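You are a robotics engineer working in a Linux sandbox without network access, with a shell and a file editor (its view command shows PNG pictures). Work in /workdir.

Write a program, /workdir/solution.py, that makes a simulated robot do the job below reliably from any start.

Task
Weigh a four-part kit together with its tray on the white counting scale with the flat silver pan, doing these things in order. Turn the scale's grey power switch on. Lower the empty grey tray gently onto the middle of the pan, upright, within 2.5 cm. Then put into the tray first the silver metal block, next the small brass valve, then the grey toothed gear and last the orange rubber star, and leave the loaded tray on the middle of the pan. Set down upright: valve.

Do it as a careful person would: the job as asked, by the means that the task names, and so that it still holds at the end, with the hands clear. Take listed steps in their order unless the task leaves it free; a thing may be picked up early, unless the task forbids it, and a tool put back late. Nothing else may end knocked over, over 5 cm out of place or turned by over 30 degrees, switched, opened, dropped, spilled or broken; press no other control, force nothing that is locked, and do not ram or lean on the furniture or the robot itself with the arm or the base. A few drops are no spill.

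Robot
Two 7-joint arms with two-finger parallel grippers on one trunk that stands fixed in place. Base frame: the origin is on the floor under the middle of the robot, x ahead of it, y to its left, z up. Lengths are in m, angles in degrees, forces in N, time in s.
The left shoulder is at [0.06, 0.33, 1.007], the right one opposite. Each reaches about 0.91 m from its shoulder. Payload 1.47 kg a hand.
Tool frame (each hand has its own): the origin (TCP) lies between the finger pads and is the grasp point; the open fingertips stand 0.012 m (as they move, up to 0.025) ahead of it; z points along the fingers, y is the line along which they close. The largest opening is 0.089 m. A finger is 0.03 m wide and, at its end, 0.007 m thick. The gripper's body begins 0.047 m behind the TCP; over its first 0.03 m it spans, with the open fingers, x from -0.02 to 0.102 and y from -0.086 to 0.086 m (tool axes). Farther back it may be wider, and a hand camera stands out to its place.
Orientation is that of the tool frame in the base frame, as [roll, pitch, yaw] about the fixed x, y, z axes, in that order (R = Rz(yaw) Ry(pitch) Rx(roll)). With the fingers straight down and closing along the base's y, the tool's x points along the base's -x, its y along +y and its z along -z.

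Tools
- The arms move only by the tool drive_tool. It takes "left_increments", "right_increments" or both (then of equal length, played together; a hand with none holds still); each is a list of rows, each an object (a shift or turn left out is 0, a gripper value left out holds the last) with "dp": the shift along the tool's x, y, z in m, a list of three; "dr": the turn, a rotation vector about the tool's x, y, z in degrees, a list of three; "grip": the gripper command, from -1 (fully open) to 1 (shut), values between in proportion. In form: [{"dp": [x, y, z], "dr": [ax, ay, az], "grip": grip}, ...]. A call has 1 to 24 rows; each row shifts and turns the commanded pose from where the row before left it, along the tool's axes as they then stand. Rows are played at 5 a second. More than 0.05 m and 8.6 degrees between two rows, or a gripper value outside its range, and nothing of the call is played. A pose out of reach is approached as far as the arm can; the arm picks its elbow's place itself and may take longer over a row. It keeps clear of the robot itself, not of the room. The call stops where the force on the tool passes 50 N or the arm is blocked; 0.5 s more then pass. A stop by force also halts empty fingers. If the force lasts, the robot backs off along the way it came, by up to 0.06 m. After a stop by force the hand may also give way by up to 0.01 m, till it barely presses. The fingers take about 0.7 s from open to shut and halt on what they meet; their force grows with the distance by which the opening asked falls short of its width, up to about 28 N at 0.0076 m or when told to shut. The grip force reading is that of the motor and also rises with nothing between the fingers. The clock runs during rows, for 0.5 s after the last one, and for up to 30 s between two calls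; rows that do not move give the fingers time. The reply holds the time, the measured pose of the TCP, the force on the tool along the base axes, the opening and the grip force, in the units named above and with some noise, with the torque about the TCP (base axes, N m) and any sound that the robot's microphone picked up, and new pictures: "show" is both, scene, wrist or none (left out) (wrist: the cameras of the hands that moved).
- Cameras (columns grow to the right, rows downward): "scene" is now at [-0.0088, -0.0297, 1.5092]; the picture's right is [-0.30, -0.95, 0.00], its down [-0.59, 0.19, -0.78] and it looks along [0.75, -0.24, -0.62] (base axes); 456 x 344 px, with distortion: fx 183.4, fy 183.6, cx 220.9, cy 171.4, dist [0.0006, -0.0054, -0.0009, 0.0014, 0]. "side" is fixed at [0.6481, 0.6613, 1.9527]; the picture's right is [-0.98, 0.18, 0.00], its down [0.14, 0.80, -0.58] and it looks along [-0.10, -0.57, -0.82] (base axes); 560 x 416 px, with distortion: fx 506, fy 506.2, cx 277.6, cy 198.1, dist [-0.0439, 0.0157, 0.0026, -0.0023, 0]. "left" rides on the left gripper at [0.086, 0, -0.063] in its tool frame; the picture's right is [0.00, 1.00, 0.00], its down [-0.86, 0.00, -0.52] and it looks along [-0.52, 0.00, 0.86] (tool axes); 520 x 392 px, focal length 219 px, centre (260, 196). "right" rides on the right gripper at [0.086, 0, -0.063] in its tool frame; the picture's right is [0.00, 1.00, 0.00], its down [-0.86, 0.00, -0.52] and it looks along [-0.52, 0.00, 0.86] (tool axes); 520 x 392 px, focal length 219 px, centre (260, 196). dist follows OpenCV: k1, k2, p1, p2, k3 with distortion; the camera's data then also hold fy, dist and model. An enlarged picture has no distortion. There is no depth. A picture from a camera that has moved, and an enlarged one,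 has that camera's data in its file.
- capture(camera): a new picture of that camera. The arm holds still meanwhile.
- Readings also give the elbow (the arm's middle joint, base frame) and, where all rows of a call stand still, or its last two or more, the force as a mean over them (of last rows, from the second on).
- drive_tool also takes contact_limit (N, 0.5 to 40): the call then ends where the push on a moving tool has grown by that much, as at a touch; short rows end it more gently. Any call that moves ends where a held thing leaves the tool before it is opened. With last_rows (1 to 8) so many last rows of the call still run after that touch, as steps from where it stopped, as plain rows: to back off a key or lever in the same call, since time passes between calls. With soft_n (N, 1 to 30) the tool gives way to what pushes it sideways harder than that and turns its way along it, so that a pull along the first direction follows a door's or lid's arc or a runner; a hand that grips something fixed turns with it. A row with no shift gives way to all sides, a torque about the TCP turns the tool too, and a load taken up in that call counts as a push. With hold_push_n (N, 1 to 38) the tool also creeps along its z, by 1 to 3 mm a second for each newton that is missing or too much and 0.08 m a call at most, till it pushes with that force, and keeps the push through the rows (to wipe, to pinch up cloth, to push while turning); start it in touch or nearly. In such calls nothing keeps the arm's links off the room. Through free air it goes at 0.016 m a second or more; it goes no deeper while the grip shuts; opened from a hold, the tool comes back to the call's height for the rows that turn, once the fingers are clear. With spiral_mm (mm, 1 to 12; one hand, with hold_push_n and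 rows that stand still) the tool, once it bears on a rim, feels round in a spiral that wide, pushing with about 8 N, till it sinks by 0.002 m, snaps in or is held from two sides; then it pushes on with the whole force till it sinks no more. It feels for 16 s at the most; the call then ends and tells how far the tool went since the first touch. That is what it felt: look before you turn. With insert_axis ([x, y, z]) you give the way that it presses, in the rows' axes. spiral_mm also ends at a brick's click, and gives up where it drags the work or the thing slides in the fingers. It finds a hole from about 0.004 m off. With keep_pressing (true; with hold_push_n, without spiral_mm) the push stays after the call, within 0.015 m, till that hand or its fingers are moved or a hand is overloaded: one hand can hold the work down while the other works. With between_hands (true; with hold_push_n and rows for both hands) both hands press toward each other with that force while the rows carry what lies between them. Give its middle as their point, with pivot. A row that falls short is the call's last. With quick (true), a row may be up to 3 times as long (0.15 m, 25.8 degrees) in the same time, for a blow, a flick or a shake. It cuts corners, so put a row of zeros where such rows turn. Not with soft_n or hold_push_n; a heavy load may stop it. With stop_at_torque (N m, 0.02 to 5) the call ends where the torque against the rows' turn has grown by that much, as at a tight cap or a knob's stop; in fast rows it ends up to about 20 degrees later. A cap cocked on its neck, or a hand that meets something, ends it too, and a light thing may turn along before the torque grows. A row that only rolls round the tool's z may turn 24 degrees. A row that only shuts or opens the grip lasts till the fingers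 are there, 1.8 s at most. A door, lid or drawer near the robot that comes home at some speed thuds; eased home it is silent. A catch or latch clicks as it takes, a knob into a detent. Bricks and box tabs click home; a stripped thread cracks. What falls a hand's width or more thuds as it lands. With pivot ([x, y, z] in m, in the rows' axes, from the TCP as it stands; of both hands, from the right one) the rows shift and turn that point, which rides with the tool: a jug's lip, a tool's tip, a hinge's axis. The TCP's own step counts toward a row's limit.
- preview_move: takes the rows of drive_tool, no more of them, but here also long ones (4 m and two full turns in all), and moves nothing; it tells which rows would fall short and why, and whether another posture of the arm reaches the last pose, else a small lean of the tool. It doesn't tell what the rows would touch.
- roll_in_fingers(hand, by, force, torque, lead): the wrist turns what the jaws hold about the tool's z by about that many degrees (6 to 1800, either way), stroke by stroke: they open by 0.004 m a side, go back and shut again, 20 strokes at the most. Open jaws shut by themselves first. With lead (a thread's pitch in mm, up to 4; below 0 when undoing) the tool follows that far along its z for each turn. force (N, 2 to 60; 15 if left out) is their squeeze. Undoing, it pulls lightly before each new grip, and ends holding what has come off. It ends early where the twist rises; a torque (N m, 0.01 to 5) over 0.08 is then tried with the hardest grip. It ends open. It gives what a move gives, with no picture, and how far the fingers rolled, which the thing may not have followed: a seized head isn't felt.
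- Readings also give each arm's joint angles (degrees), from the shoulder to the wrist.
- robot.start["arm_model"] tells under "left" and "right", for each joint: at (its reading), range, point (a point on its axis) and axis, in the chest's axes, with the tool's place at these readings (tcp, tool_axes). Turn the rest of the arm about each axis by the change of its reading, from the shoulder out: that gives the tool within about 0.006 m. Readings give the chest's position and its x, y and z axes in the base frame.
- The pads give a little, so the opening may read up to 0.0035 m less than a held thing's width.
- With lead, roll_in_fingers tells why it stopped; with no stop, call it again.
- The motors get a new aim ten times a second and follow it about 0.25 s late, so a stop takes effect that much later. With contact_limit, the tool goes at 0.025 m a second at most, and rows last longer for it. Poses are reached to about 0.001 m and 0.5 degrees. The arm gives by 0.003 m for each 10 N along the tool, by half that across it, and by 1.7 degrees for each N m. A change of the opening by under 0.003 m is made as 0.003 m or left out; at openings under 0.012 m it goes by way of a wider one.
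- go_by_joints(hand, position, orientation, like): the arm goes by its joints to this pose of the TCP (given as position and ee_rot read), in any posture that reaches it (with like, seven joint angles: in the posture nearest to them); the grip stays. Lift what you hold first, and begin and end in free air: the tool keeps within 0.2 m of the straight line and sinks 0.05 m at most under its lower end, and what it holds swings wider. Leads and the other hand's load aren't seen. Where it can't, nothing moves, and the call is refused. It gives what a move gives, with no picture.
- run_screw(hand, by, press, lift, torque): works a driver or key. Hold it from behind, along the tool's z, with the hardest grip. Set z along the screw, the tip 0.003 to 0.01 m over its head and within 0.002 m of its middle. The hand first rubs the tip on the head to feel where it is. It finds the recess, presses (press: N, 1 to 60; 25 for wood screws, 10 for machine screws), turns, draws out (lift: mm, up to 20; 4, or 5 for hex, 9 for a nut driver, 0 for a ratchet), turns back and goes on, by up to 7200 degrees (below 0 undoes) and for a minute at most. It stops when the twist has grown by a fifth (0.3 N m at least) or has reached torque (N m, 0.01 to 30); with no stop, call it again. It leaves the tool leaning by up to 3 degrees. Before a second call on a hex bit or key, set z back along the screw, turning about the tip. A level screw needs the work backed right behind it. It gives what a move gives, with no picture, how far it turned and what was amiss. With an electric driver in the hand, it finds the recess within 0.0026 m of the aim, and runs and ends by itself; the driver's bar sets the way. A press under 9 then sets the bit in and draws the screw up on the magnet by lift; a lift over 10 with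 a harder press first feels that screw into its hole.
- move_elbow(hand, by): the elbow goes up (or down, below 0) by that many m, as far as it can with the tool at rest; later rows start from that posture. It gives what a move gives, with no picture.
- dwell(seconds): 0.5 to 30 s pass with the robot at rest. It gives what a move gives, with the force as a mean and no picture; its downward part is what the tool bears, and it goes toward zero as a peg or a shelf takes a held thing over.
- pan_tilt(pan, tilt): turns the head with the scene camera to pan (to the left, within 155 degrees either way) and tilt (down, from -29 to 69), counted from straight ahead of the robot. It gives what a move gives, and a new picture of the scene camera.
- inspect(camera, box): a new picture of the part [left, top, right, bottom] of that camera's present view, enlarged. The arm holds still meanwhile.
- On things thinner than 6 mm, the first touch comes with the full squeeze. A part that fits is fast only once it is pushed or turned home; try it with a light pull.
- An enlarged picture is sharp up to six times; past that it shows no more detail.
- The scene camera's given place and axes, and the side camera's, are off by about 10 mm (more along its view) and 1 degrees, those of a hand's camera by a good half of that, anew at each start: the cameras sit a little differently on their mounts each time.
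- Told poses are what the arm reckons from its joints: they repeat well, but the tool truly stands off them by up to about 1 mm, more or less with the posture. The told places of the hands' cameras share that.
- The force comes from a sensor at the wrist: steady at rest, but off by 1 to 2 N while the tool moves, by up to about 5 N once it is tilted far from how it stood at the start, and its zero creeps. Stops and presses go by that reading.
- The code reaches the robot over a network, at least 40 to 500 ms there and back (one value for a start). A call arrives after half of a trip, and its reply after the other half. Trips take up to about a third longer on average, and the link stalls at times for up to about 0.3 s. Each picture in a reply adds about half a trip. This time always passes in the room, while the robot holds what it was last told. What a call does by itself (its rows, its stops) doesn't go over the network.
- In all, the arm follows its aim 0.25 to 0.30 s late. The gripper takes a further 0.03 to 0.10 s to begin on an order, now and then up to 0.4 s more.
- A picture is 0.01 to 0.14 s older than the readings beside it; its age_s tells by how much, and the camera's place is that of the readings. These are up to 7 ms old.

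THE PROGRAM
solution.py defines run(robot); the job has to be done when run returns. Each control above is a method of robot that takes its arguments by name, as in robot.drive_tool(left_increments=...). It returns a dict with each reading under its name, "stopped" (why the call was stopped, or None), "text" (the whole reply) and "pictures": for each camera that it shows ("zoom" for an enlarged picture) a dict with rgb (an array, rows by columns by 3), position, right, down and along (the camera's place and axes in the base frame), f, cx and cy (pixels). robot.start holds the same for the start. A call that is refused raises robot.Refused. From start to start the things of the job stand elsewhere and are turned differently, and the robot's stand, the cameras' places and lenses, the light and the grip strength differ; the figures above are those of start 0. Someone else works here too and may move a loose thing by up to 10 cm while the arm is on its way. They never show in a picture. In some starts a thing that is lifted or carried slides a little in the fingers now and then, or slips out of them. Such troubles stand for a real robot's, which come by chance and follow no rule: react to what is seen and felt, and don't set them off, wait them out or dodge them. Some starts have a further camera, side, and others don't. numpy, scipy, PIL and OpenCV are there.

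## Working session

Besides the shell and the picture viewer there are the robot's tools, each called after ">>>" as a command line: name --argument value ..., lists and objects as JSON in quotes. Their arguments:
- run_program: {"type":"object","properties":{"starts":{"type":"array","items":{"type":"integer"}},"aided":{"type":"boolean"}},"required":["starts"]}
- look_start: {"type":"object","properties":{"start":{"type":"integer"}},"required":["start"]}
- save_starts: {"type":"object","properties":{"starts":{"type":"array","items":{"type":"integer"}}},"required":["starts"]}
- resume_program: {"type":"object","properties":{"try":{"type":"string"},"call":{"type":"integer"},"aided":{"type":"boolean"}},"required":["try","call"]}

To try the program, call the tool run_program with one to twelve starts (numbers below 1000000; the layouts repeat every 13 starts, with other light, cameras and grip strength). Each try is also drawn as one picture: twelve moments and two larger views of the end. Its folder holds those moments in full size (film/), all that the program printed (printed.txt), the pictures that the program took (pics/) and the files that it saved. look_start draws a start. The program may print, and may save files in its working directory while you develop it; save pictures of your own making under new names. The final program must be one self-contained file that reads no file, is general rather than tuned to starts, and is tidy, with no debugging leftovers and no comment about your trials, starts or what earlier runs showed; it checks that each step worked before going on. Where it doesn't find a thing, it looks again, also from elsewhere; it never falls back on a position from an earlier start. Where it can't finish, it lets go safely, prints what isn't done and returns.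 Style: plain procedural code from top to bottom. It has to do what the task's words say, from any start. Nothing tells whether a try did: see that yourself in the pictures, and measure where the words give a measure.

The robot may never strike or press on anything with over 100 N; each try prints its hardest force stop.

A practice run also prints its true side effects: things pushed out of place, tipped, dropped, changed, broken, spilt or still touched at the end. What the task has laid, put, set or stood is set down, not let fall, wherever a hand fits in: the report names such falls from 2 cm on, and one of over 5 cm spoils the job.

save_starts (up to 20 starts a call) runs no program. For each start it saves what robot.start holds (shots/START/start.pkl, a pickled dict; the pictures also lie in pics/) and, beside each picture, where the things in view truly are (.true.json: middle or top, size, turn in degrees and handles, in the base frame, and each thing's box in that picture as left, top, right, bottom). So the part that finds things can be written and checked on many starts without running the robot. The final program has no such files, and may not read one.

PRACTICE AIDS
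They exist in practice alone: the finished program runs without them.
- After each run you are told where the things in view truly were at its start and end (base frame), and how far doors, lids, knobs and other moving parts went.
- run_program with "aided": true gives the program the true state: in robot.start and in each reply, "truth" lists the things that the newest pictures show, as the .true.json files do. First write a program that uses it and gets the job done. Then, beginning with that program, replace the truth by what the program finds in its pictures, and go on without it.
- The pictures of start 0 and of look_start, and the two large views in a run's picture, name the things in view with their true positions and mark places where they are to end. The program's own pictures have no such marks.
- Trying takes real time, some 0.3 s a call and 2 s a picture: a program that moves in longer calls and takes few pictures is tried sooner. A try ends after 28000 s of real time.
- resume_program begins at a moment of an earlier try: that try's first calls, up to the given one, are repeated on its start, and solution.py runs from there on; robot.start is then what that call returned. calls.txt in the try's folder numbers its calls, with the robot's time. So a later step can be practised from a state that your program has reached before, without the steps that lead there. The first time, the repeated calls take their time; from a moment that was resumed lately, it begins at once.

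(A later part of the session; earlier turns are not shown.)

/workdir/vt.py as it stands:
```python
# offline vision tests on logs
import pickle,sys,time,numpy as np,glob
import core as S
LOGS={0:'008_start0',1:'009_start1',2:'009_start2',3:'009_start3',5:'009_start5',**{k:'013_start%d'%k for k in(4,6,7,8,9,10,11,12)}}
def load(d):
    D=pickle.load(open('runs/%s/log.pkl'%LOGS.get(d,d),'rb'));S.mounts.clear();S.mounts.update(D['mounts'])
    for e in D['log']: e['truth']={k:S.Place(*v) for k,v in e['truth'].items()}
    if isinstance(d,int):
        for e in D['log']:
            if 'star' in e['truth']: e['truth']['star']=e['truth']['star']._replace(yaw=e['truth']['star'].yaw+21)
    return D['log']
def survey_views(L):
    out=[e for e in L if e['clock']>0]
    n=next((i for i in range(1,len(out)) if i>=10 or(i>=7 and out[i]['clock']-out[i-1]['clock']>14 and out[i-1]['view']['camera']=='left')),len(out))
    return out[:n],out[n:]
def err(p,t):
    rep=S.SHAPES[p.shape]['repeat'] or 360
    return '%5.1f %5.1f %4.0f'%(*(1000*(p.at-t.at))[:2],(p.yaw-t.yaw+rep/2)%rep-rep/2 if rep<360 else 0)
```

```bash
cd /workdir && cat src/6_plan.py && cat t18.py
```

```text
# ---------------------------------------------------------------- planning a pick and a put

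def spot_grid(frame, height, xs, ys, yaws, wish, spread):
    """Feet, yaws and costs of a grid of spots in a thing's frame; the cost grows away from `wish`."""
    grid = lattice(xs, ys, yaws)
    cost = (np.linalg.norm(grid[:, :2] - wish, axis=1) / spread) ** 2
    return on(frame, grid * (1, 1, 0) + height * UP), frame.yaw + grid[:, 2], cost


def tray_is_on_pan():
    return abs(world["tray"].at[2] - BENCH - PAN) < 0.002


def spots_for(name, aside):
    """Where a thing may be set down: the tray on the middle of the pan, a part in the tray, or
    else on the open bench beside the scale, which is also where a part that lies askew is put right."""
    scale, tray = world["scale"], world["tray"]
    if aside or is_askew(world[name].shape):
        return spot_grid(scale, 0, np.linspace(-0.18, 0.06, 13), np.linspace(0.27, 0.39, 7),
                         range(0, 360, 30), OPEN_BENCH[:2], 0.06)
    if name != "tray":
        wish = (turn("z", scale.yaw - tray.yaw) @ (*TRAY_SPOTS[name], 0))[:2]
        return spot_grid(tray, TRAY_FLOOR, np.linspace(-0.068, 0.068, 35), np.linspace(-0.052, 0.052, 27),
                         range(0, 360, 15), wish, 0.012)
    if tray_is_on_pan():
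        return spot_grid(scale, PAN, [0], [0], [tray.yaw - scale.yaw], (0, 0), 1)
    feet, yaws, _ = spot_grid(scale, PAN, [0], [0], range(0, 360, 90), (0, 0), 1)
    return feet, yaws, np.array([20, 0, 20, 0])     # by preference long side along long side


def hold_offset(grip, lean, setback=0.0):
    """From the foot of what is gripped to the TCP, for a tool with yaw 0: the pads reach down as
    far as they may, and the part of them that bears is centred on the thing."""
    pad = lattice(np.linspace(-0.015, 0.015, 16), [0], fingertip(grip.width) - np.linspace(0, 0.03, 16))
    pad = pad @ tool_axes(0, lean).T
    height = grip.low - pad[:, 2].min()
    return np.array([setback - pad[pad[:, 2] + height <= grip.high, 0].mean(), 0, height])


def skin_points(shape):
    """Points all over the underside of a thing, in its own frame."""
    points = []
    for x, y, half_x, half_y, radius, _ in SHAPES[shape]["solids"]:
        rings = [circle(radius, x, y)[::2], circle(radius / 2, x, y)[::4]]
        points += rings if radius else [lattice(np.linspace(x - half_x, x + half_x, 4),
                                                np.linspace(y - half_y, y + half_y, 4), [0])[:, :2]]
    return np.pad(np.vstack(points), ((0, 0), (0, 1)))


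def crowding(gap, roomy=0.014):
    """The cost of passing something closely; no pass at all under 2 mm."""
    return np.where(gap < 0.002, np.inf, 14 * (1 - gap / roomy).clip(0) ** 2)


def strain(hand, at, axes):
    """The cost of poses near the end of the arm's reach or of its last joint."""
    lifted = at + HOVER * UP
    cost = ((stretch(hand, lifted, axes) - 0.6).clip(0) / 0.02) ** 2 + (twist(hand, at, axes) / 110) ** 4
    return np.where(in_reach(hand, at, axes) & in_reach(hand, lifted, axes), cost, np.inf)


def best_poses(hand, at, axes, cost, opening, places):
    """The cheapest two of these poses as (cost, index), with their strain and crowding added."""
    cost, points, rated = cost + strain(hand, at, axes), hand_points(opening), []
    for batch in np.array_split(np.argsort(cost), len(cost) // 300 + 1):
        batch = batch[np.isfinite(cost[batch])]
        if not len(batch) or (len(rated) == 2 and cost[batch[0]] > rated[-1][0]):
            break
        total = cost[batch] + crowding(clearance(hand, at[batch], axes[batch], points, places))
        rated = sorted(rated + [pair for pair in zip(total, batch) if np.isfinite(pair[0])])[:2]
    return rated


def plans_for(name, hand, spots):
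    """Ways for this hand to take the thing and set it down at one of the spots."""
    thing, (feet, yaws, spot_costs) = world[name], spots
    by_pick, by_put = higher_than(thing.at[2], others(name)), higher_than(feet[0, 2], neighbours(name))
    skin = feet[:, None] + skin_points(thing.shape) @ turn("z", -yaws)
    spot_costs = spot_costs + crowding(distance_to(skin, by_put).min(1))
    plans = []
    for grip, (lean, setback) in [(g, stance) for g in SHAPES[thing.shape]["grips"] for stance in g.stances]:
        at = turn("z", grip.yaws) @ hold_offset(grip, lean, setback) + (*grip.offset, 0)
        axes = tool_axes(np.array(grip.yaws), lean)
        pick_at, pick_axes = on(thing, at), turn("z", thing.yaw) @ axes
        swing = abs(wrap(twist(hand, pick_at, pick_axes) - twist(hand, *pose(hand)))) / 200
        picks = sorted((cost + 0.04 / (opening - grip.width), k, opening)
                       for opening in np.minimum(grip.width + np.array([0.024, 0.012]), WIDEST)
                       for cost, k in best_poses(hand, pick_at, pick_axes, swing, opening, by_pick))
        if not picks:
            continue
        if grip.rights:
            at, axes = (at - VALVE_BASE) @ turn("y", 90), turn("y", -90) @ axes
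        shape = name if grip.rights else thing.shape
        put_at, put_axes = feet + turn("z", yaws) @ at[0], turn("z", yaws) @ axes[0]
        costs = spot_costs
        if shape == "fallen valve":     # it stays lying, so turn its stem to where it can be stood up from
            costs = costs + 40 + (wrap(yaws - heading(SHOULDER[hand] - feet)) / 40) ** 2
        puts = best_poses(hand, put_at, put_axes, costs, grip.width + LET_GO, by_put)
        stance_cost = grip.cost + (lean / 20) ** 2 + 600 * abs(setback)
        for (pick_cost, i, opening), (put_cost, j) in itertools.product(picks[:2], puts):
            plans.append(Plan(pick_cost + put_cost + stance_cost, hand, grip, opening,
                              (pick_at[i], pick_axes[i]), (put_at[j], put_axes[j]),
                              Place(shape, feet[j], yaws[j] + grip.yaws[0] - grip.yaws[i])))
    return plans


def carrying_way(name, plan, start):
    """The way from `start` to over the plan's goal, no higher than it has to be. A tray that is on
    the pan is only slid."""
    if name == "tray" and tray_is_on_pan():
        return [plan.put]
    at, axes = plan.pick
    load = (on(world[name], skin_points(world[name].shape)) - at) @ axes
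    points = np.vstack([hand_points(plan.grip.width), load])
    over = plan.put[0] + HOVER * UP
    return route(plan.hand, start, (over, plan.put[1]), points, others(name), min(over[2], TRAVEL))


def rating(plan):
    """A plan's cost, raised for each time that its hand has failed at that place, most of all in
    the same stance."""
    alike = [old for old in failed
             if old.hand == plan.hand and np.linalg.norm(old.pick[0] - plan.pick[0]) < 0.03]
    return plan.cost + sum(2 + 4 * (np.linalg.norm(old.pick[1] - plan.pick[1]) < 0.1) for old in alike)


def choose_plan(robot, name, aside):
    """The cheapest plan that an arm can follow, and the way to over its grip."""
    spots = spots_for(name, aside)
    plans = sorted((plan for hand in HANDS for plan in plans_for(name, hand, spots)), key=rating)
    for count in (12, 60):
        for plan in plans[:count]:
            hover = climb(plan.hand, plan.pick, plan.pick[0][2] + HOVER * (2 if name == "tray" else 1))[-1]
            way = [hover] if is_near(plan.hand, hover) else way_to(plan.hand, hover)
            onward = way and carrying_way(name, plan, plan.pick)
            if onward:
                make_way_for(robot, plan.hand)
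                if playable(robot, plan.hand, way + [plan.pick] + onward + [plan.put]):
                    return plan, way
        for hand in HANDS:
            park(robot, hand)
    return None, None


def pushes_for(name):
    """Ways to push a thing toward the open bench with the shut fingertips, best first, as (cost,
    hand, first pose, last pose)."""
    thing, scale, points = world[name], world["scale"], hand_points(0)
    skin, places = on(thing, skin_points(thing.shape)), higher_than(thing.at[2], others(name))
    yaw, lean, roll = lattice(range(0, 360, 30), range(-30, 46, 15), range(-30, 31, 15)).T
    axes = tool_axes(yaw, lean) @ turn("x", roll)
    over_tip = np.column_stack([-fingertip(0) * axes[:, :2, 2], 0.004 - (axes[:, 2] @ points.T).min(1)])
    pushes = []
    for ahead, length in itertools.product(turn("z", range(0, 360, 15))[..., 0], (0.03, 0.07)):
        gaps = distance_to(skin + np.linspace(0, length * ahead, 5)[:, None], places).min(1)
        goal = thing.at + length * ahead
        if (gaps.min() < min(gaps[0], 0.004) - 0.002 or within(scale, goal)[0] < -0.2
                or abs(ground(name, goal[None])[0] - goal[2]) > 0.001):
            continue
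        merit = crowding(gaps[-1], 0.06) + np.linalg.norm(goal - on(scale, OPEN_BENCH)) / 0.01
        rear = thing.at + ((skin - thing.at) @ ahead).min() * ahead + over_tip
        for hand in HANDS:
            gap = np.min([clearance(hand, rear + k * length * ahead, axes, points, places) for k in (0, 0.5, 1)], 0)
            cost = merit + crowding(gap) + (lean / 25) ** 2 + (roll / 25) ** 2
            pushes += [(total + back / 0.006, hand, (rear[k] - back * ahead, axes[k]), (rear[k] + length * ahead, axes[k]))
                       for back in (0.014, 0.024, 0.036)
                       for total, k in best_poses(hand, rear - back * ahead, axes, cost, 0, places + [thing])]
    return sorted(pushes, key=lambda push: push[0])
from vt import *
from core import *
import core,sys
st=pickle.load(open('shots/0/start.pkl','rb'));now.update(st)
def show(name,tag):
    t=time.time();P=pushes_for(name);s=world['scale'];print(tag,world[name].shape,within(s,world[name].at).round(3),round(world[name].yaw),len(P),'%.0fs'%(time.time()-t))
    for c,h,a,b in P[:3]: print('   %.1f'%c,h,within(s,a[0]).round(3),within(s,b[0]).round(3),a[1][:,2].round(2),a[1][:,1].round(2))
def W(r,t0=None,t1=None,name=None):
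    L=load(r);E=L[-3:] if t0 is None else [e for e in L if t0-.5<e['clock']<t1+.5];world.clear();world.update({k:Place(*v) for k,v in E[-1]['world'].items()})
    if name: world.pop(name,None);t=E[-1]['truth'][name];locate(name,[e['view'] for e in E],np.r_[t.at[:2],.8],.04,True)
if __name__=='__main__':
    W('030_start109',name='star');show('star','109')
    W('025_start43');show('block','43')
    W('020_start33',244,263,'valve');show('valve','33')
    W('029_start117');show('valve','117')
```

```bash
cd /workdir && cat src/1_shapes.py src/2_motion.py
```

```text
"""Weigh a four-part kit with its tray on the counting scale.

Lengths are in m and angles in degrees. Things are found by matching their outlines in the hand
cameras' pictures, and every move is checked against simple solids of what was found.
"""
import itertools
from collections import namedtuple
from contextlib import suppress
from functools import partial

import cv2
import numpy as np
from scipy.optimize import least_squares
from scipy.spatial.transform import Rotation

HANDS = ("left", "right")
MACHINES = ("scale", "tester")
KIT = ("block", "valve", "gear", "star")
SHOULDER = {"left": np.array([0.06, 0.33, 1.007]), "right": np.array([0.06, -0.33, 1.007])}
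AT_REST = np.array([-50, -30, 0, 108, 0, 47, 0])    # the joint angles of a parked arm
UP = np.array([0.0, 0.0, 1.0])
BENCH = 0.8             # height of the work top
TRAVEL = BENCH + 0.22   # lowest height of a hand on its way
PAN = 0.126             # top of the pan above the bench
TRAY_FLOOR = 0.004
WIDEST = 0.0887         # the gripper's largest opening
LET_GO = 0.01           # how much wider the fingers open to let go
HOVER = 0.075           # how far over a grip or a goal the hand stops for a last look

# How the tool may stand to a thing: its lean, and how far off their middle the pads take it.
STANCES = ([(lean, 0) for lean in range(-24, 49, 8)]
           + [(lean, -0.008) for lean in (16, 24, 32, 40)] + [(-16, 0.008), (-24, 0.008)])

Place = namedtuple("Place", "shape at yaw")     # `at` is the middle of the thing's foot
Sighting = namedtuple("Sighting", "score place")
Grip = namedtuple("Grip", "yaws width low high offset stances rights cost",
                  defaults=[(0, 0), STANCES, False, 0])
Plan = namedtuple("Plan", "cost hand grip opening pick put goal")

now = {}            # the newest readings
world = {}          # the Place of each thing as it was last seen
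set_down = set()    # the things that have been set down at their goal
missed = []         # the feet at which a close view has failed to show a thing
failed = []         # the plans that could not be carried out


class Trouble(Exception):
    """A step of the job cannot be finished."""


# ---------------------------------------------------------------- what the things are like

def turn(axis, angle):
    return Rotation.from_euler(axis, angle, degrees=True).as_matrix()


def rectangle(half_x, half_y, x=0.0, y=0.0):
    return np.array([(1, 1), (-1, 1), (-1, -1), (1, -1)]) * (half_x, half_y) + (x, y)


def wheel(count, corners):
    """An outline made of `count` repeats of corners given as (angle, radius)."""
    angle, radius = np.array([(360 * k / count + a, r) for k in range(count) for a, r in corners]).T
    return radius[:, None] * np.column_stack([np.cos(np.radians(angle)), np.sin(np.radians(angle))])


def circle(radius, x=0.0, y=0.0):
    return wheel(24, [(0, radius)]) + (x, y)


def raised(line, height):
    return np.column_stack([line, np.full(len(line), height)])


def lattice(xs, ys, zs):
    return np.array(list(itertools.product(xs, ys, zs)), float)


def cuboid(length, width, height, least, *marks):
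    """The block as it lies on one of its faces."""
    return dict(solids=[(0, 0, length / 2, width / 2, 0, height)], deck=(length / 2, width / 2, height),
                outlines=[(height, rectangle(length / 2 - 0.0005, width / 2 - 0.0005), *marks)],
                repeat=360 if marks else 180, least=least,
                grips=[Grip((0, 180), width, height - 0.036, height),
                       Grip((90, 270), length, height - 0.036, height)])


def tipped(name, spin, tilt, width, least, edges=None):
    """A part turned by `spin` about its own axis and then tipped toward x. Its edges are cut into
    nearly level pieces, and it is gripped across the way that it leans."""
    shape, tip = SHAPES[name], turn("y", tilt) @ turn("z", spin)
    bodies = []
    for x, y, half_x, half_y, radius, top in shape["solids"]:
        rim = circle(radius, x, y) if radius else rectangle(half_x, half_y, x, y)
        bodies.append(np.vstack([raised(rim, 0), raised(rim, top)]) @ tip.T)
    foot = np.r_[bodies[0].mean(0)[:2], bodies[0][:, 2].min()]
    solids = [(*body.mean(0)[:2], *np.ptp(body, axis=0)[:2] / 2, 0, body[:, 2].max())
              for body in [body - foot for body in bodies]]
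    height, *lines = shape["outlines"][0]
    pieces = []
    for edge in edges or [raised(np.vstack([line, line[0]]), height) for line in lines]:
        for start, end in zip(edge, edge[1:]):
            cuts = np.linspace(start, end, int(np.linalg.norm(end - start) / 0.004) + 2) @ tip.T - foot
            pieces += zip(cuts, cuts[1:])
    pieces = np.array(pieces)
    heights = pieces[..., 2].mean(1)
    bands = ((heights - heights.min()) / 0.006).astype(int)
    top = solids[0][-1]
    return dict(solids=solids, colour=shape.get("colour"), repeat=360, least=least, askew=True,
                outlines=[(heights[bands == k].mean(), *pieces[bands == k, :, :2]) for k in set(bands)],
                grips=[Grip((yaw,), width, max(0.003, top / 2 - 0.014), top) for yaw in (0, 180)])


ANY_YAW = tuple(range(0, 360, 10))
TEETH = wheel(18, [(-7, 0.0243), (-2.8, 0.0298), (2.8, 0.0298), (7, 0.0243)])

# solids: upright prisms (x, y, half length, half width, added radius, top).
# deck: a level top that other things may lie on (half length, half width, height).
# outlines: level edges (height, closed lines). repeat: the turn after which they look the same.
# least: how well they must fit a picture. colour: what must show at the first of them.
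# grips: the tool's yaws, the width held and the heights between which the pads may bear.
SHAPES = {
    "scale": dict(
        solids=[(0, 0, 0.132, 0.15, 0.01, 0.11), (0, 0, 0.119, 0.139, 0, PAN),
                (-0.147, 0.005, 0.01, 0.011, 0, 0.052), (-0.147, -0.055, 0.01, 0.011, 0, 0.052),
                (-0.157, 0.103, 0.015, 0.015, 0, 0.059)],
        outlines=[(PAN, rectangle(0.119, 0.139))]
        + [(0.003, rectangle(0.0115, 0.0105, x, y)) for x in (-0.1035, 0.1035) for y in (-0.1705, 0.1705)],
        deck=(0.14, 0.16, PAN), repeat=180, least=0.16),
    "tester": dict(
        solids=[(0.01, 0, 0.15, 0.19, 0, 0.116), (0, 0, 0.042, 0.165, 0, 0.35),
                (0, 0, 0.01, 0.01, 0.055, 0.46), (-0.15, 0.075, 0.02, 0.05, 0, 0.06)],
        outlines=[(0.114, rectangle(0.07, 0.09))]
        + [(0.003, rectangle(0.0115, 0.0105, x, -0.2005)) for x in (-0.1075, 0.1265)],
        deck=(0.15, 0.19, 0.112), repeat=360, least=0.09),
    "silencer": dict(
        solids=[(0, 0, 0.038, 0.052, 0.01, 0.053), (-0.0145, 0.0305, 0, 0, 0.01, 0.063)],
        outlines=[(0.027, rectangle(0.047, 0.0615)), (0.062, circle(0.0065, -0.0145, 0.0305)),
                  (0.053, rectangle(0.028, 0.0175, 0, -0.024))], repeat=360, least=0.22),
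    "tray": dict(
        solids=[(x, 0, 0.002, 0.08, 0, 0.04) for x in (-0.098, 0.098)]
        + [(0, y, 0.1, 0.004, 0, 0.04) for y in (-0.08, 0.08)],
        outlines=[(0.04, rectangle(0.1, 0.083), rectangle(0.096, 0.076))],
        deck=(0.096, 0.076, TRAY_FLOOR), repeat=180, least=0.32,
        grips=[Grip((yaw,), 0.004, 0.009, 0.04, (x, 0)) for x in (-0.098, 0.098) for yaw in (90, 270)]
        + [Grip((yaw,), 0.004, 0.009, 0.04, (0, y)) for y in (-0.078, 0.078) for yaw in (0, 180)]),
    "block": cuboid(0.07, 0.05, 0.045, 0.42, circle(0.004, -0.027, 0.017), circle(0.004, 0.027, 0.017)),
    "block upside down": cuboid(0.07, 0.05, 0.045, 0.56),
    "block on its side": cuboid(0.07, 0.045, 0.05, 0.56),
    "block on its end": cuboid(0.05, 0.045, 0.07, 0.56),
    "valve": dict(
        solids=[(0, 0, 0, 0, 0.0165, 0.04), (0, 0, 0, 0, 0.019, 0.014), (0, 0, 0, 0, 0.008, 0.058)],
        outlines=[(0.04, circle(0.0147)), (0.056, circle(0.0076))], colour="brass", repeat=0, least=0.33,
        grips=[Grip(ANY_YAW, 0.032, 0.016, 0.04)]),
    "gear": dict(
        solids=[(0, 0, 0, 0, 0.03, 0.018)], outlines=[(0.012, TEETH), (0.018, circle(0.0135))],
        repeat=20, least=0.21, grips=[Grip(ANY_YAW, 0.059, 0.0025, 0.012)]),
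    "gear upside down": dict(
        solids=[(0, 0, 0, 0, 0.03, 0.018)], outlines=[(0.018, TEETH)],
        repeat=20, least=0.21, grips=[Grip(ANY_YAW, 0.059, 0.0025, 0.018)]),
    "star": dict(
        solids=[(0, 0, 0, 0, 0.022, 0.014)],
        outlines=[(0.014, wheel(6, [(-19, 0.011), (-9, 0.022), (9, 0.022), (19, 0.011)]))],
        colour="red", repeat=60, least=0.28,
        grips=[Grip(tuple(y + d for y in range(0, 360, 60) for d in (-10, 0, 10)), 0.041, 0.0025, 0.014)]),
}

# The edges that a tipped valve turns upward: of its six-sided foot, its body, its stem and its cap.
HALF_FOOT, HALF_RIM = wheel(6, [(90, 0.019)])[:4], circle(1.0)[6:19:2]
VALVE_EDGES = ([raised(HALF_FOOT, z) for z in (0, 0.014)]
               + [lattice([x], [y], [0, 0.014]) for x, y in HALF_FOOT]
               + [raised(r * HALF_RIM, z) for r, z in ((0.0152, 0.0175), (0.0147, 0.04), (0.0076, 0.0555))]
               + [lattice([0], [y], [0.018, 0.038]) for y in (-0.0158, 0.0158)]
               + [lattice([0], [y], [0.042, 0.053]) for y in (-0.003, 0.003)])
VALVE_BASE = np.array([-0.02, 0.0, 0.0165])     # the middle of a fallen valve's base
SHAPES["fallen valve"] = tipped("valve", 0, 90, 0.032, 0.22, VALVE_EDGES)

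# It may also be taken by its ends, or off square so that the pads swing it round, or in a way
# that rights it: with the hand leant so far that it can turn by a right angle.
SHAPES["fallen valve"]["grips"] += (
    [Grip((yaw,), 0.052, 0.004, 0.033, (0.008, 0), cost=3) for yaw in (90, 270)]
    + [Grip((yaw, yaw - 27, yaw + 27), 0.044, 0.004, 0.033, cost=6) for yaw in (0, 180)]
    + [Grip((0,), 0.032, 0.004, 0.033, (0.014, 0), [(-30, 0), (-22, 0)], rights=True),
       Grip((180,), 0.032, 0.004, 0.033, (0.014, 0), [(58, 0), (66, 0)], rights=True)])

# The ways in which a thing may lie flat, and those in which it may lean on something.
WAYS_TO_LIE = {"block": ("block", "block upside down", "block on its side", "block on its end"),
               "valve": ("valve", "fallen valve"), "gear": ("gear", "gear upside down")}
LEANING = {"block": [tipped("block", spin, tilt, width, 0.42) for tilt in (12, 24, 36)
                     for spin, width in ((0, 0.05), (90, 0.07), (180, 0.05), (270, 0.07))],
           "valve": [tipped("valve", 0, tilt, 0.032, 0.18, VALVE_EDGES) for tilt in (70, 50, 30)],
           "gear": [tipped("gear", 0, tilt, 0.059, 0.16) for tilt in (12, 22, 32, 42)],
           "star": [tipped("star", spin, tilt, 0.041, 0.28) for tilt in (15, 30, 45, 60) for spin in (0, 30)]}
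WAYS_TO_LEAN = {name: ["leaning %s %d" % (name, k) for k in range(len(LEANING[name]))] for name in KIT}
SHAPES.update(pair for name in KIT for pair in zip(WAYS_TO_LEAN[name], LEANING[name]))

# Patches of the work place in the scale's frame as (colour, weight, points): the scale's top and
# panel, the pad and panel of the tester beside it, the bench top, and the gap before its edge.
WORK_PLACE = [("white", 2, lattice(np.linspace(-0.12, 0.12, 7), np.linspace(-0.14, 0.14, 7), [0.12])),
              ("blue", 1, lattice([-0.141], np.linspace(-0.12, 0.06, 5), np.linspace(0.025, 0.09, 5))),
              ("red", 1, lattice(np.linspace(-0.02, 0.1, 5), np.linspace(0.58, 0.74, 5), [0.114])),
              ("blue", 1, lattice([-0.101], np.linspace(0.55, 0.8, 5), np.linspace(0.025, 0.09, 5))),
              ("teal", 1, lattice(np.linspace(-0.12, 0.08, 5), np.linspace(0.19, 0.44, 5), [0])),
              ("teal", 1, lattice(np.linspace(-0.225, -0.16, 6), np.linspace(-0.1, 0.8, 8), [0])),
              ("teal", -1, lattice(np.linspace(-0.36, -0.27, 6), np.linspace(-0.1, 0.8, 8), [0]))]
TESTER = (0.04, 0.66, 0)        # about where the tester's pad is
OPEN_BENCH = (-0.1, 0.31, 0)    # the middle of the room between the two machines

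# The power switch in the scale's frame: where its axis meets the front panel, and its blade.
SWITCH = np.array([-0.142, 0.103, 0.043])
BLADE = Grip((0, 180), 0.012, 0.011, 0.03)
OFF, ON = -45, 45
SWITCH_OPENING = 0.028
SWITCH_STANCES = ((180, 60), (180, 67), (180, 50), (0, -41), (0, -33), (0, -25))     # yaw and lean

# Where in the tray each part goes by preference, along the scale's axes: the tall ones at the back.
TRAY_SPOTS = {"block": (0.042, -0.046), "valve": (0.048, 0.046), "gear": (-0.026, 0.04),
              "star": (-0.036, -0.042)}


def wrap(angle, period=360):
    return (angle + period / 2) % period - period / 2


def heading(vector):
    return np.degrees(np.arctan2(vector[..., 1], vector[..., 0]))


def on(place, local):
    """Points given in a thing's own frame, in the base frame."""
    return place.at + np.asarray(local, float) @ turn("z", place.yaw).T


def within(place, points):
    """Points given in the base frame, in a thing's own frame."""
    return (points - place.at) @ turn("z", place.yaw)


def distance_to(points, places):
    """How far each point is from the nearest solid. The solids reach down without end, so a
    point that is clear of them can be reached from straight above."""
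    nearest = np.ones(points.shape[:-1], np.float32)
    for place in places:
        local = within(place, points.reshape(-1, 3)).astype(np.float32).T
        for x, y, half_x, half_y, radius, top in SHAPES[place.shape]["solids"]:
            dx, dy, dz = abs(local[0] - x) - half_x, abs(local[1] - y) - half_y, local[2] - top
            side = np.hypot(dx.clip(0), dy.clip(0)) + np.maximum(dx, dy).clip(None, 0) - radius
            gap = np.hypot(side.clip(0), dz.clip(0)) + np.maximum(side, dz).clip(None, 0)
            nearest = np.minimum(nearest, gap.reshape(nearest.shape))
    return nearest


def is_askew(shape):
    return SHAPES[shape].get("askew", False)


def top_of(place):
    return place.at[2] + max(solid[-1] for solid in SHAPES[place.shape]["solids"])


def others(name=None):
    return [place for key, place in world.items() if key != name]


def higher_than(height, places):
    return [place for place in places if top_of(place) > height + 0.003]

# ---------------------------------------------------------------- the hand and the arm

def tool_axes(yaw, lean=0.0):
    """Fingers down with the camera's side toward `yaw`, then leant so that they point that way."""
    return turn("z", yaw) @ turn("y", -lean) @ np.diag([1.0, -1.0, -1.0])


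def fingertip(opening):
    """How far the fingertips stand ahead of the TCP; they swing on links as they close."""
    return np.sqrt(0.055 ** 2 - (opening / 2 - 0.0089) ** 2) - 0.03


def hand_points(opening):
    """Points on the gripper's skin, in the tool frame."""
    tip, half = fingertip(opening), opening / 2
    across = np.linspace(-0.016, 0.016, 5)
    knuckle = np.linspace((half + 0.018, tip - 0.04), (0.053 + 0.37 * opening, tip - 0.071), 5)
    one_side = [lattice(across, [half, half + 0.007], [tip]),
                lattice(across[::2], [half + 0.013], tip - np.array([0.01, 0.02, 0.03, 0.04])),
                lattice(across[::4], [half], tip - np.array([0.012, 0.025, 0.04])),
                [(x, y, z) for x in (-0.007, 0.007) for y, z in knuckle]]
    for z in np.linspace(-0.047, -0.15, 6):
        thick = np.interp(-z, (0.047, 0.15), (0.023, 0.038))
        one_side += [lattice([-thick, thick], [0.008, 0.025, 0.042], [z]), lattice([0], [0.052], [z])]
    one_side += [lattice([0], [0.008, 0.028], [-0.047]),
                 lattice([-0.057], [0.015], [-0.08, -0.1, -0.125]),
                 [(x, 0.014, z) for x, z in ((0.078, -0.076), (0.095, -0.061), (0.108, -0.083))]]
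    points = np.vstack(one_side)
    return np.vstack([points, points * (1, -1, 1)])


def arm_line(hand, at, axes):
    """The wrist's joint centre, and points along the wrist and the forearm with the elbow up."""
    z = axes[..., 2]
    neck = at - 0.247 * z
    inward = SHOULDER[hand] + 0.25 * UP - neck
    inward = inward - z * (inward * z).sum(-1, keepdims=True)
    wrist = neck + 0.076 * inward / np.linalg.norm(inward, axis=-1, keepdims=True)
    elbow = (wrist + SHOULDER[hand]) / 2 + 0.1 * UP
    line = [at - 0.19 * z, neck] + [wrist + k * (elbow - wrist) for k in (0, 0.2, 0.4, 0.6)]
    return wrist, np.stack(line, -2)


def stretch(hand, at, axes):
    return np.linalg.norm(arm_line(hand, at, axes)[0] - SHOULDER[hand], axis=-1)


def in_reach(hand, at, axes, shortest=0.22):
    """A quick estimate; the robot's own preview has the last word."""
    length = stretch(hand, at, axes)
    return (length > shortest) & (length < 0.638) & (abs(twist(hand, at, axes)) < 160)


def twist(hand, at, axes):
    """The tool's yaw counted from the arm's direction, which is about what the last joint reads."""
    yaw = np.arctan2(axes[..., 1, 0] + axes[..., 0, 1], axes[..., 0, 0] - axes[..., 1, 1])
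    return wrap(np.degrees(yaw) - heading(at - SHOULDER[hand]))


def clearance(hand, at, axes, points, places):
    """The least gap between the things and the arm with these tool points, for each pose."""
    gap = distance_to(at[..., None, :] + points @ np.swapaxes(axes, -1, -2), places).min(-1)
    thickness = np.array([0.042, 0.046, 0.06, 0.06, 0.06, 0.06])
    return np.minimum(gap, (distance_to(arm_line(hand, at, axes)[1], places) - thickness).min(-1))


# ---------------------------------------------------------------- moving

def ask(robot, control, **arguments):
    reply = getattr(robot, control)(**arguments)
    now.update(reply)
    return reply


def pose(hand):
    return np.array(now[hand + "_position"]), turn("xyz", now[hand + "_ee_rot"])


def opening_of(hand):
    return now[hand + "_opening"]


def joints_of(hand):
    return now[hand + "_joint angles"]


def is_near(hand, goal):
    at, axes = pose(hand)
    return np.linalg.norm(at - goal[0]) < 0.01 and Rotation.from_matrix(axes.T @ goal[1]).magnitude() < 0.15


def spin_between(axes, next_axes):
    return Rotation.from_matrix(axes.T @ next_axes).as_rotvec(degrees=True)


def divided(start, poses, step, swing):
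    """The straight lines from start through the poses, in steps no longer than these."""
    way = []
    for (at, axes), (next_at, next_axes) in zip([start] + poses, poses):
        spin = spin_between(axes, next_axes)
        count = int(max(np.linalg.norm(next_at - at) / step, np.linalg.norm(spin) / swing)) + 1
        shares = np.arange(1, count + 1)[:, None] / count
        turns = Rotation.from_rotvec(shares * spin, degrees=True).as_matrix()
        way += zip(at + shares * (next_at - at), axes @ turns)
    return way


def rows_through(hand, poses, step, swing):
    way = divided(pose(hand), poses, step, swing)
    return [{"dp": ((next_at - at) @ axes).tolist(), "dr": spin_between(axes, next_axes).tolist()}
            for (at, axes), (next_at, next_axes) in zip([pose(hand)] + way, way)]


def drive(robot, hand, poses, step=0.045, swing=8.0, **options):
    """Goes through the poses in straight lines; where the arm falls short, the elbow is moved to
    free its joints. Returns why the last pose wasn't reached, or None."""
    way, nudges = divided(pose(hand), poses, step, swing), [0.2, -0.04, -0.04]
    while way:
        part, way = way[:20], way[20:]
        rows = rows_through(hand, part, 0.049, 8.5) + [{"dp": [0, 0, 0]}] * 2
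        if ask(robot, "drive_tool", **{hand + "_increments": rows}, **options)["stopped"]:
            return now["stopped"]
        if not is_near(hand, part[-1]):
            at, axes = pose(hand)
            misses = [np.linalg.norm(p - at) + np.linalg.norm(spin_between(axes, a)) / 200 for p, a in part]
            if not nudges or min(misses) > 0.06:
                return "the arm fell short"
            ask(robot, "move_elbow", hand=hand, by=nudges.pop(0))
            way = part[np.argmin(misses):] + way
    return None


def shift(robot, hand, by, step=0.02, **options):
    at, axes = pose(hand)
    return drive(robot, hand, [(at + by, axes)], step, **options)


def set_fingers(robot, hand, opening):
    command = float(np.clip(1 - 2 * opening / WIDEST, -1, 1))
    ask(robot, "drive_tool", **{hand + "_increments": [{"grip": command}] * 2})


def playable(robot, hand, poses):
    """Whether the arm can follow these poses from where it is."""
    rows = rows_through(hand, poses, 2.0, 100.0)
    try:
        return "fall short" not in robot.preview_move(**{hand + "_increments": rows})["text"]
    except robot.Refused:
        return False


def between(hand, start, goal, count):
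    """Poses on the straight line to the goal, turning the way round that the last joint allows."""
    ends = []
    for at, axes in (start, goal):
        angle = twist(hand, at, axes)
        if np.allclose(axes, pose(hand)[1]) and np.allclose(at[:2], pose(hand)[0][:2]):
            joint = joints_of(hand)[6] * (1 if hand == "left" else -1)
            angle = joint + wrap(angle - joint)
        yaw = angle + heading(at - SHOULDER[hand])
        tilt = Rotation.from_matrix(tool_axes(yaw).T @ axes).as_rotvec()
        ends.append(np.r_[at, yaw, tilt])
    return [(p[:3], tool_axes(p[3]) @ Rotation.from_rotvec(p[4:]).as_matrix())
            for p in np.linspace(*ends, count + 1)[1:]]


def climb(hand, start, height=TRAVEL):
    """Poses from start straight up to the height, drawing in where the arm would be too short."""
    (at, axes), poses = start, [start]
    for z in np.arange(at[2], height, 0.025):
        at = np.r_[at[:2], min(z + 0.025, height)]
        while stretch(hand, at, axes) > 0.636:
            at = at + 0.004 * (SHOULDER[hand] - at) * (1, 1, 0)
        poses.append((at, axes))
    return poses


def straightened(poses):
    """The same way without the poses that lie on a straight line between their neighbours."""
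    bends = [b for a, b, c in zip(poses, poses[1:], poses[2:])
             if np.linalg.norm(np.cross(b[0] - a[0], c[0] - b[0])) > 1e-5]
    return bends + poses[-1:]


def route(hand, start, goal, points, places, lowest=TRAVEL):
    """Poses from start up, across and down to the goal, going higher or drawing in toward the
    robot where something is in the way. None if there is no such way."""
    def gaps(poses, places):
        return clearance(hand, *map(np.array, zip(*poses)), points, places)

    tall = higher_than(TRAVEL, places)
    for pull, height in itertools.product((0, 0.2, 0.4), np.arange(lowest, TRAVEL + 0.07, 0.02)):
        up, down = climb(hand, start, height), climb(hand, goal, height)
        at, axes = between(hand, up[-1], down[-1], 2)[0]
        via = (at + pull * (SHOULDER[hand] - at) * (1, 1, 0), axes)
        across = between(hand, up[-1], via, 12) + between(hand, via, down[-1], 12)
        if (all(0.21 < stretch(hand, *step) < 0.645 for step in across)
                and gaps(across, places).min() > min(0.022, gaps([up[-1], down[-1]], tall).min() - 0.002)
                and all(g.min() > min(0.01, g[0] - 0.002) for g in (gaps(up, places), gaps(down, places)))):
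            return straightened(up) + across[5::6] + straightened(down[::-1])
    return None


def way_to(hand, goal):
    return route(hand, pose(hand), goal, hand_points(WIDEST), others())


def is_flipped(hand):
    return joints_of(hand)[5] < -40


def is_wound_up(hand):
    return is_flipped(hand) or (np.abs(joints_of(hand)[:5:2]) > (135, 110, 115)).any()


def pose_at(hand, joints):
    """The tool's pose at these joint angles, by the robot's model of its arm."""
    model = now["arm_model"][hand]
    at, axes = np.array(model["tcp"]), np.transpose(model["tool_axes"])
    for k in range(6, -1, -1):
        spin = Rotation.from_rotvec((joints[k] - model["at"][k]) * np.array(model["axis"][k]), degrees=True)
        at, axes = model["point"][k] + spin.apply(at - model["point"][k]), spin.as_matrix() @ axes
    return at + now["chest position"], axes


def take_posture(robot, hand, joints):
    at, axes = pose_at(hand, joints)
    with suppress(robot.Refused):
        ask(robot, "go_by_joints", hand=hand, position=at.tolist(), like=joints.tolist(),
            orientation=Rotation.from_matrix(axes).as_euler("xyz", degrees=True).tolist())


def unwind(robot, hand):
    """Takes the arm to rest by its joints, in short steps, if the tool stays high and clear in that."""
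    postures = np.linspace(joints_of(hand), AT_REST, 9)
    at, axes = map(np.array, zip(*[pose_at(hand, joints) for joints in postures]))
    stays_high = (at[:, 2] > np.linspace(at[0, 2], at[-1, 2], 9) - 0.03).all()
    if stays_high and clearance(hand, at[1:], axes[1:], hand_points(WIDEST), others()).min() > 0.06:
        for joints in postures[1:]:
            take_posture(robot, hand, joints)


def park(robot, hand):
    """Takes the hand out to its own side, higher than anything on the bench, with the arm unwound."""
    rest = pose_at(hand, AT_REST)
    if is_flipped(hand):
        unwind(robot, hand)
    if not is_near(hand, rest):
        drive(robot, hand, way_to(hand, rest) or climb(hand, pose(hand)))
        ask(robot, "move_elbow", hand=hand, by=0.2)
    if is_wound_up(hand) and is_near(hand, rest):
        take_posture(robot, hand, AT_REST)
    if is_wound_up(hand) or not is_near(hand, rest):
        unwind(robot, hand)


def ease_arm(robot, hand):
    """Brings the elbow back up, from where the arm moves on most freely."""
    ask(robot, "move_elbow", hand=hand, by=0.2)
    if is_wound_up(hand):
        park(robot, hand)


def make_way_for(robot, hand):
    park(robot, "right" if hand == "left" else "left")
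```

```bash
cd /workdir && cat src/5_look.py src/7_pick.py src/8_job.py
```

```text
# ---------------------------------------------------------------- looking over the bench

# Views in the scale's frame: hand, target on the bench, the camera's place, the tool's yaw.
SURVEY = [("right", (0.0, -0.3), (-0.03, -0.3, 0.38), 0),
          ("right", (-0.08, -0.22), (-0.17, -0.28, 0.36), -80),
          ("right", (-0.12, 0.0), (-0.27, -0.05, 0.3), 0),
          ("right", (-0.08, 0.18), (-0.16, 0.12, 0.34), 100),
          ("right", (0.0, 0.28), (-0.02, 0.24, 0.35), 20),
          ("left", (-0.16, 0.58), (-0.25, 0.56, 0.33), 0),
          ("left", (-0.12, 0.4), (-0.2, 0.38, 0.33), 80),
          ("left", (0.03, 0.32), (0.06, 0.3, 0.33), 0),
          ("left", (-0.04, 0.28), (-0.08, 0.24, 0.33), -100),
          ("left", (-0.13, 0.15), (-0.25, 0.17, 0.3), 0)]
SEARCH = [(-0.05, 0.3, 0), (0, 0, PAN), (-0.19, 0, 0), (0, -0.3, 0), (-0.18, 0.6, 0), (0.2, 0.3, 0)]


def find_work_place(robot):
    """Finds the machines roughly; if the first pictures don't show them, with the arms out of
    the way and the head turned this way and that."""
    best = rough_scale([as_view(picture, camera) for camera, picture in robot.start["pictures"].items()])
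    if best.score < 1:
        for hand in HANDS:
            park(robot, hand)
        for pan in (45, 15, -15, -45):
            view = as_view(ask(robot, "pan_tilt", pan=pan, tilt=45)["pictures"]["scene"], "scene")
            best = max(best, rough_scale([view]), key=lambda sighting: sighting.score)
    if best.score < 1:
        raise Trouble("the scale was not found")
    world.update(scale=best.place, tester=Place("tester", on(best.place, TESTER), best.place.yaw))


def survey(robot):
    """Goes over the bench with both hand cameras and notes where everything stands."""
    find_work_place(robot)
    views = []
    for higher in (0, 0.04):
        scale = world["scale"]
        views += filter(None, (look_at(robot, hand, on(scale, (*target, 0)), on(scale, eye) + higher * UP,
                                       scale.yaw + yaw) for hand, target, eye, yaw in SURVEY))
        if calibrate(views):
            fits = [fit_near(world[name], views, 0.06) for name in MACHINES]
            if min(fit.score for fit in fits) > 1:
                break
    else:
        raise Trouble("the scale and the tester beside it are not seen clearly")
    world.update((fit.place.shape, refined(fit.place, views)) for fit in fits)
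    locate("tray", views, on(world["scale"], (0, -0.3, 0)), 0.25)
    locate("silencer", views, on(world["scale"], (0.1, 0.32, 0)), 0.2)
    for name in KIT:
        locate(name, views, on(world["scale"], (-0.03, 0.3, 0)), 0.37)


def look_round(robot, target):
    """Takes views of a place from three sides, and notes afresh where the things near it stand."""
    hand = min(HANDS, key=lambda hand: np.linalg.norm(target - SHOULDER[hand]))
    outward = heading(target - SHOULDER[hand])
    set_fingers(robot, hand, WIDEST)
    views = [look_at(robot, hand, target, target + turn("z", outward) @ eye, outward + yaw)
             for eye, yaw in [((0, 0, 0.29), 0), ((-0.1, 0.08, 0.29), 40), ((-0.1, -0.08, 0.29), -40)]]
    views = [view for view in views if view]
    for name in ("tray",) + KIT:
        if name in world and np.linalg.norm((world[name].at - target)[:2]) < 0.12:
            if not locate(name, views, world[name].at):
                del world[name]
    return views


def search(robot, name, likely=None):
    """Looks for a thing where it is likely to be, and then all over the bench."""
    world.pop(name, None)
    if likely is not None:
        views = look_round(robot, likely)
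        if locate(name, views, likely, 0.3) or locate(name, views, likely, 0.15, leaning=True):
            return
    for target in on(world["scale"], SEARCH):
        if locate(name, look_round(robot, target), target, 0.3):
            return
    raise Trouble("the %s was not found" % name)


def find_missing(robot, names):
    for name in names:
        if name not in world:
            search(robot, name)


# ---------------------------------------------------------------- picking and putting

def holds(hand, grip):
    return (now[hand + "_finger_force"] > 5 and 0.6 * grip.width < opening_of(hand) < grip.width + 0.01
            and "left the tool" not in str(now.get("stopped")))


def withdraw(robot, hand, opening):
    """Lets go, lifts the hand straight up and then opens it wide."""
    set_fingers(robot, hand, opening)
    shift(robot, hand, 0.045 * UP, 0.015)
    drive(robot, hand, straightened(climb(hand, pose(hand))))
    set_fingers(robot, hand, WIDEST)
    ease_arm(robot, hand)


def lower_until_touch(robot, hand):
    shift(robot, hand, (BENCH + 0.02 - pose(hand)[0][2]) * UP, 0.005, contact_limit=4)


def approach(robot, name, aside):
    """Brings a hand over the thing, following it if it has been moved. Returns the plan or None."""
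    for attempt in range(6):
        find_missing(robot, ("tray", name))
        plan, way = choose_plan(robot, name, aside)
        if plan is None:
            return None
        hand, before = plan.hand, world[name]
        set_fingers(robot, hand, plan.opening)
        ready = not drive(robot, hand, way)
        ask(robot, "move_elbow", hand=hand, by=0.2)
        if ready and attempt < 2:
            onward = carrying_way(name, plan, plan.pick)
            ready = onward and playable(robot, hand, [plan.pick] + onward + [plan.put])
        if ready and is_hard_to_see(before):
            return plan
        if ready and not locate(name, [photograph(robot, hand)], before.at):
            missed.append(before.at)
            ready = False
        if not ready:
            failed.append(plan)
            withdraw(robot, hand, plan.opening)
            search(robot, name, before.at)
            continue
        seen, repeat = world[name], SHAPES[before.shape]["repeat"]
        turned = 0 if plan.grip.yaws == ANY_YAW else wrap(seen.yaw - before.yaw, repeat)
        play = 0.008 if name == "tray" else 0.004
        if seen.shape == before.shape and np.linalg.norm(seen.at - before.at) < play and abs(turned) < 5:
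            spin, (at, axes) = turn("z", turned), plan.pick
            return plan._replace(pick=(seen.at + spin @ (at - before.at), spin @ axes))
    raise Trouble("the hand does not get over the " + name)


def pick_up(robot, name, plan):
    """Goes down round the thing and grips it, if it is still there."""
    hand, (at, axes) = plan.hand, plan.pick
    drive(robot, hand, [(np.r_[at[:2], min(pose(hand)[0][2], at[2] + HOVER)], axes)], 0.02)
    drive(robot, hand, [plan.pick], 0.005, contact_limit=5)
    slack = min(0.008, 0.42 * (plan.grip.high - plan.grip.low))
    if pose(hand)[0][2] < at[2] + slack and is_there(world[name], photograph(robot, hand)):
        set_fingers(robot, hand, 0)
        return holds(hand, plan.grip)
    return False


def carry(robot, name, plan):
    """Takes what is held to the plan's goal and lowers it until it is felt to stand. False if it
    slips out, meets something, or the tray that it should go into has been moved."""
    hand, (at, axes) = plan.hand, plan.put
    if name == "tray" and tray_is_on_pan():
        return not drive(robot, hand, [plan.put], 0.004)
    shift(robot, hand, 0.01 * UP, 0.005)
    way = holds(hand, plan.grip) and carrying_way(name, plan, pose(hand))
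    if not way or drive(robot, hand, way, 0.025, 6.0):
        return False
    if is_in_tray(plan.goal) and not is_there(world["tray"], photograph(robot, hand)):
        return False
    if not holds(hand, plan.grip) or drive(robot, hand, [(at + 0.014 * UP, axes)], 0.005, contact_limit=6):
        return False
    for limit in (3, 6):
        if holds(hand, plan.grip) and pose(hand)[0][2] > at[2] + 0.003:
            drive(robot, hand, [(at - 0.006 * UP, axes)], 0.002, contact_limit=limit)
    return holds(hand, plan.grip)


def transfer(robot, name, aside=False):
    """One try at taking a thing to its goal, or aside. Ends with "set down", "again" or "no way"."""
    plan = approach(robot, name, aside)
    if plan is None:
        return "no way"
    hand = plan.hand
    if not pick_up(robot, name, plan):
        print("the", name, "could not be gripped where it was")
        failed.append(plan)
        withdraw(robot, hand, plan.opening)
        search(robot, name, world[name].at)
        return "again"
    if carry(robot, name, plan):
        withdraw(robot, hand, plan.grip.width + LET_GO)
        world[name] = plan.goal
        look_round(robot, (world["tray"] if is_in_tray(plan.goal) else plan.goal).at)
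        return "set down"
    hindered = holds(hand, plan.grip)
    print("the", name, "goes back: its way or its goal has changed" if hindered else "slipped out")
    if hindered and not carry(robot, name, plan._replace(put=plan.pick, goal=world[name])):
        if holds(hand, plan.grip):
            lower_until_touch(robot, hand)
    spot = pose(hand)[0]
    withdraw(robot, hand, plan.grip.width + LET_GO)
    search(robot, name, np.r_[spot[:2], ground(name, spot[None])])
    if hindered:
        failed.append(plan)
        look_round(robot, plan.goal.at)
    return "again"


def push_clear(robot, name):
    """Pushes a part that can't be gripped away from what hems it in. False if there is no way to."""
    for _, hand, first, last in pushes_for(name)[:40]:
        make_way_for(robot, hand)
        way = way_to(hand, climb(hand, first, first[0][2] + HOVER)[-1])
        if way and playable(robot, hand, way + [first, last]):
            set_fingers(robot, hand, 0)
            if not drive(robot, hand, way + [(first[0] + 0.06 * UP, first[1])]):
                drive(robot, hand, [first, last], 0.005, contact_limit=10)
            withdraw(robot, hand, 0)
            search(robot, name, np.r_[last[0][:2], world[name].at[2]])
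            return True
    return False


def clear_round(robot, point, spare=None):
    """Moves aside the part that lies nearest to a point. False if none is near or it can't be done."""
    gaps = {name: distance_to(point, [place]) for name, place in world.items()
            if name in KIT and name != spare and not is_placed(name)}
    nearest = min(gaps, key=gaps.get, default=None)
    return gaps.get(nearest, 1) < 0.15 and transfer(robot, nearest, aside=True) != "no way"


# ---------------------------------------------------------------- the switch

def switch_pose(angle, stance, back=0.0):
    """The tool on the switch's blade, which is gripped like a part that stands on the panel."""
    scale, (yaw, lean) = world["scale"], stance
    panel = turn("z", scale.yaw) @ turn("x", angle) @ turn("y", -90)
    offset = turn("z", yaw) @ hold_offset(BLADE, lean) + back * UP
    return on(scale, SWITCH) + panel @ offset, panel @ tool_axes(yaw, lean)


def switch_plans():
    """Ways to turn the switch that keep clear of everything, as (cost, hand, stance), best first."""
    plans, points = [], hand_points(SWITCH_OPENING)
    for hand, (rank, stance) in itertools.product(HANDS, enumerate(SWITCH_STANCES)):
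        poses = [switch_pose(angle, stance, back) for angle in range(OFF, ON + 11, 10) for back in (0, 0.025)]
        at, axes = map(np.array, zip(*poses))
        gap = clearance(hand, at, axes, points, others("scale")).min()
        cost = rank + crowding(gap - 0.003, 0.02) + (abs(twist(hand, at, axes)).max() / 150) ** 4
        if np.isfinite(cost):
            plans.append((cost, hand, stance))
    return sorted(plans)


def turn_switch(robot):
    """Grips the blade and turns it to its stop. False if no hand has a way to do that."""
    for _, hand, stance in switch_plans():
        make_way_for(robot, hand)
        ready = [switch_pose(angle, stance, 0.025) for angle in (ON, ON / 2, 0, OFF / 2, OFF)]
        arc = [switch_pose(angle, stance) for angle in range(OFF, ON + 11, 5)]
        way = way_to(hand, ready[2])
        if way and playable(robot, hand, way + ready[3:] + arc[1::3] + ready[:3]):
            break
    else:
        return False
    set_fingers(robot, hand, SWITCH_OPENING)
    if not drive(robot, hand, way + ready[3:]):
        drive(robot, hand, arc[:1], 0.005, contact_limit=5)
        set_fingers(robot, hand, 0)
        if holds(hand, BLADE) and not drive(robot, hand, arc[1:-4]):
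            drive(robot, hand, arc[-4:], swing=1.5, stop_at_torque=0.3)
        set_fingers(robot, hand, SWITCH_OPENING)
        misses = [np.linalg.norm(spin_between(pose(hand)[1], axes)) for _, axes in arc[:-2]]
        reached = OFF + 5 * np.argmin(misses)
        drive(robot, hand, [switch_pose(reached * share, stance, 0.025) for share in (1, 0.5, 0)], 0.01)
    withdraw(robot, hand, SWITCH_OPENING)
    return True


def display_is_lit(robot):
    """Looks at the front panel for the red digits of the display."""
    scale = world["scale"]
    target, axes = on(scale, (-0.14, 0.04, 0.05)), 0.001 * turn("z", scale.yaw)
    for hand in sorted(HANDS, key=lambda hand: np.linalg.norm(pose(hand)[0] - target)):
        view = look_at(robot, hand, target, on(scale, (-0.25, 0.05, 0.27)), scale.yaw)
        if view:
            corner = on(scale, (-0.142, 0.045, 0.092))
            image, seen = flattened(view, corner, -axes[:, 1], -axes[:, 2], (105, 26))
            red, green = image[seen].astype(float).T[:2]
            if (red > 1.5 * green + 50).sum() > 15:
                return True
    return False


def switch_on(robot):
    for _ in range(6):
        find_missing(robot, ("tray",) + KIT)
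        if not turn_switch(robot):
            if not clear_round(robot, on(world["scale"], SWITCH)):
                raise Trouble("no hand can reach the switch")
        elif display_is_lit(robot):
            return
        else:
            look_round(robot, on(world["scale"], (-0.2, 0.1, 0)))
    raise Trouble("the scale does not come on")


# ---------------------------------------------------------------- the job

def is_in_tray(place):
    return place.shape != "tray" and (abs(within(world["tray"], place.at)) < (0.09, 0.07, 0.01)).all()


def is_placed(name):
    if name not in world or "tray" not in world:
        return False
    if name == "tray":
        return np.linalg.norm(world[name].at - on(world["scale"], PAN * UP)) < 0.012
    return is_in_tray(world[name]) and (name != "valve" or not is_askew(world[name].shape))


def load_scale(robot):
    """Puts the tray on the pan and the parts into it, always doing the first thing that is not yet
    as it should be. A thing that has fallen into its place is taken up and set down properly."""
    for _ in range(30):
        find_missing(robot, ("tray", *set_down))
        due = [name for name in ("tray",) + KIT if not (name in set_down and is_placed(name))]
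        if not due:
            return
        name = due[0]
        set_down.discard(name)
        outcome = transfer(robot, name)
        if outcome == "set down" or (outcome == "no way" and is_placed(name)):
            set_down.add(name)
        elif outcome == "no way" and (name == "tray" or transfer(robot, name, aside=True) == "no way"):
            if not (name in KIT and push_clear(robot, name) or clear_round(robot, world[name].at, name)):
                raise Trouble("no hand can take the " + name)
    raise Trouble("too many tries")


def run(robot):
    for state in (now, world, set_down, missed, failed, mounts):
        state.clear()
    now.update(robot.start)
    switched_on = False
    try:
        survey(robot)
        switch_on(robot)
        switched_on = True
        load_scale(robot)
        print("Done: the scale is on and the loaded tray is on the middle of its pan.")
    except (Trouble, robot.Refused) as trouble:
        undone = ["switch"] * (not switched_on) + [name for name in ("tray",) + KIT if not is_placed(name)]
        print("Stopped: %s. Not done: %s." % (trouble, ", ".join(undone) or "the last check"))
        for hand in HANDS:
            if now[hand + "_finger_force"] > 5:
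                lower_until_touch(robot, hand)
                withdraw(robot, hand, opening_of(hand) + LET_GO)
    for hand in HANDS:
        park(robot, hand)
```

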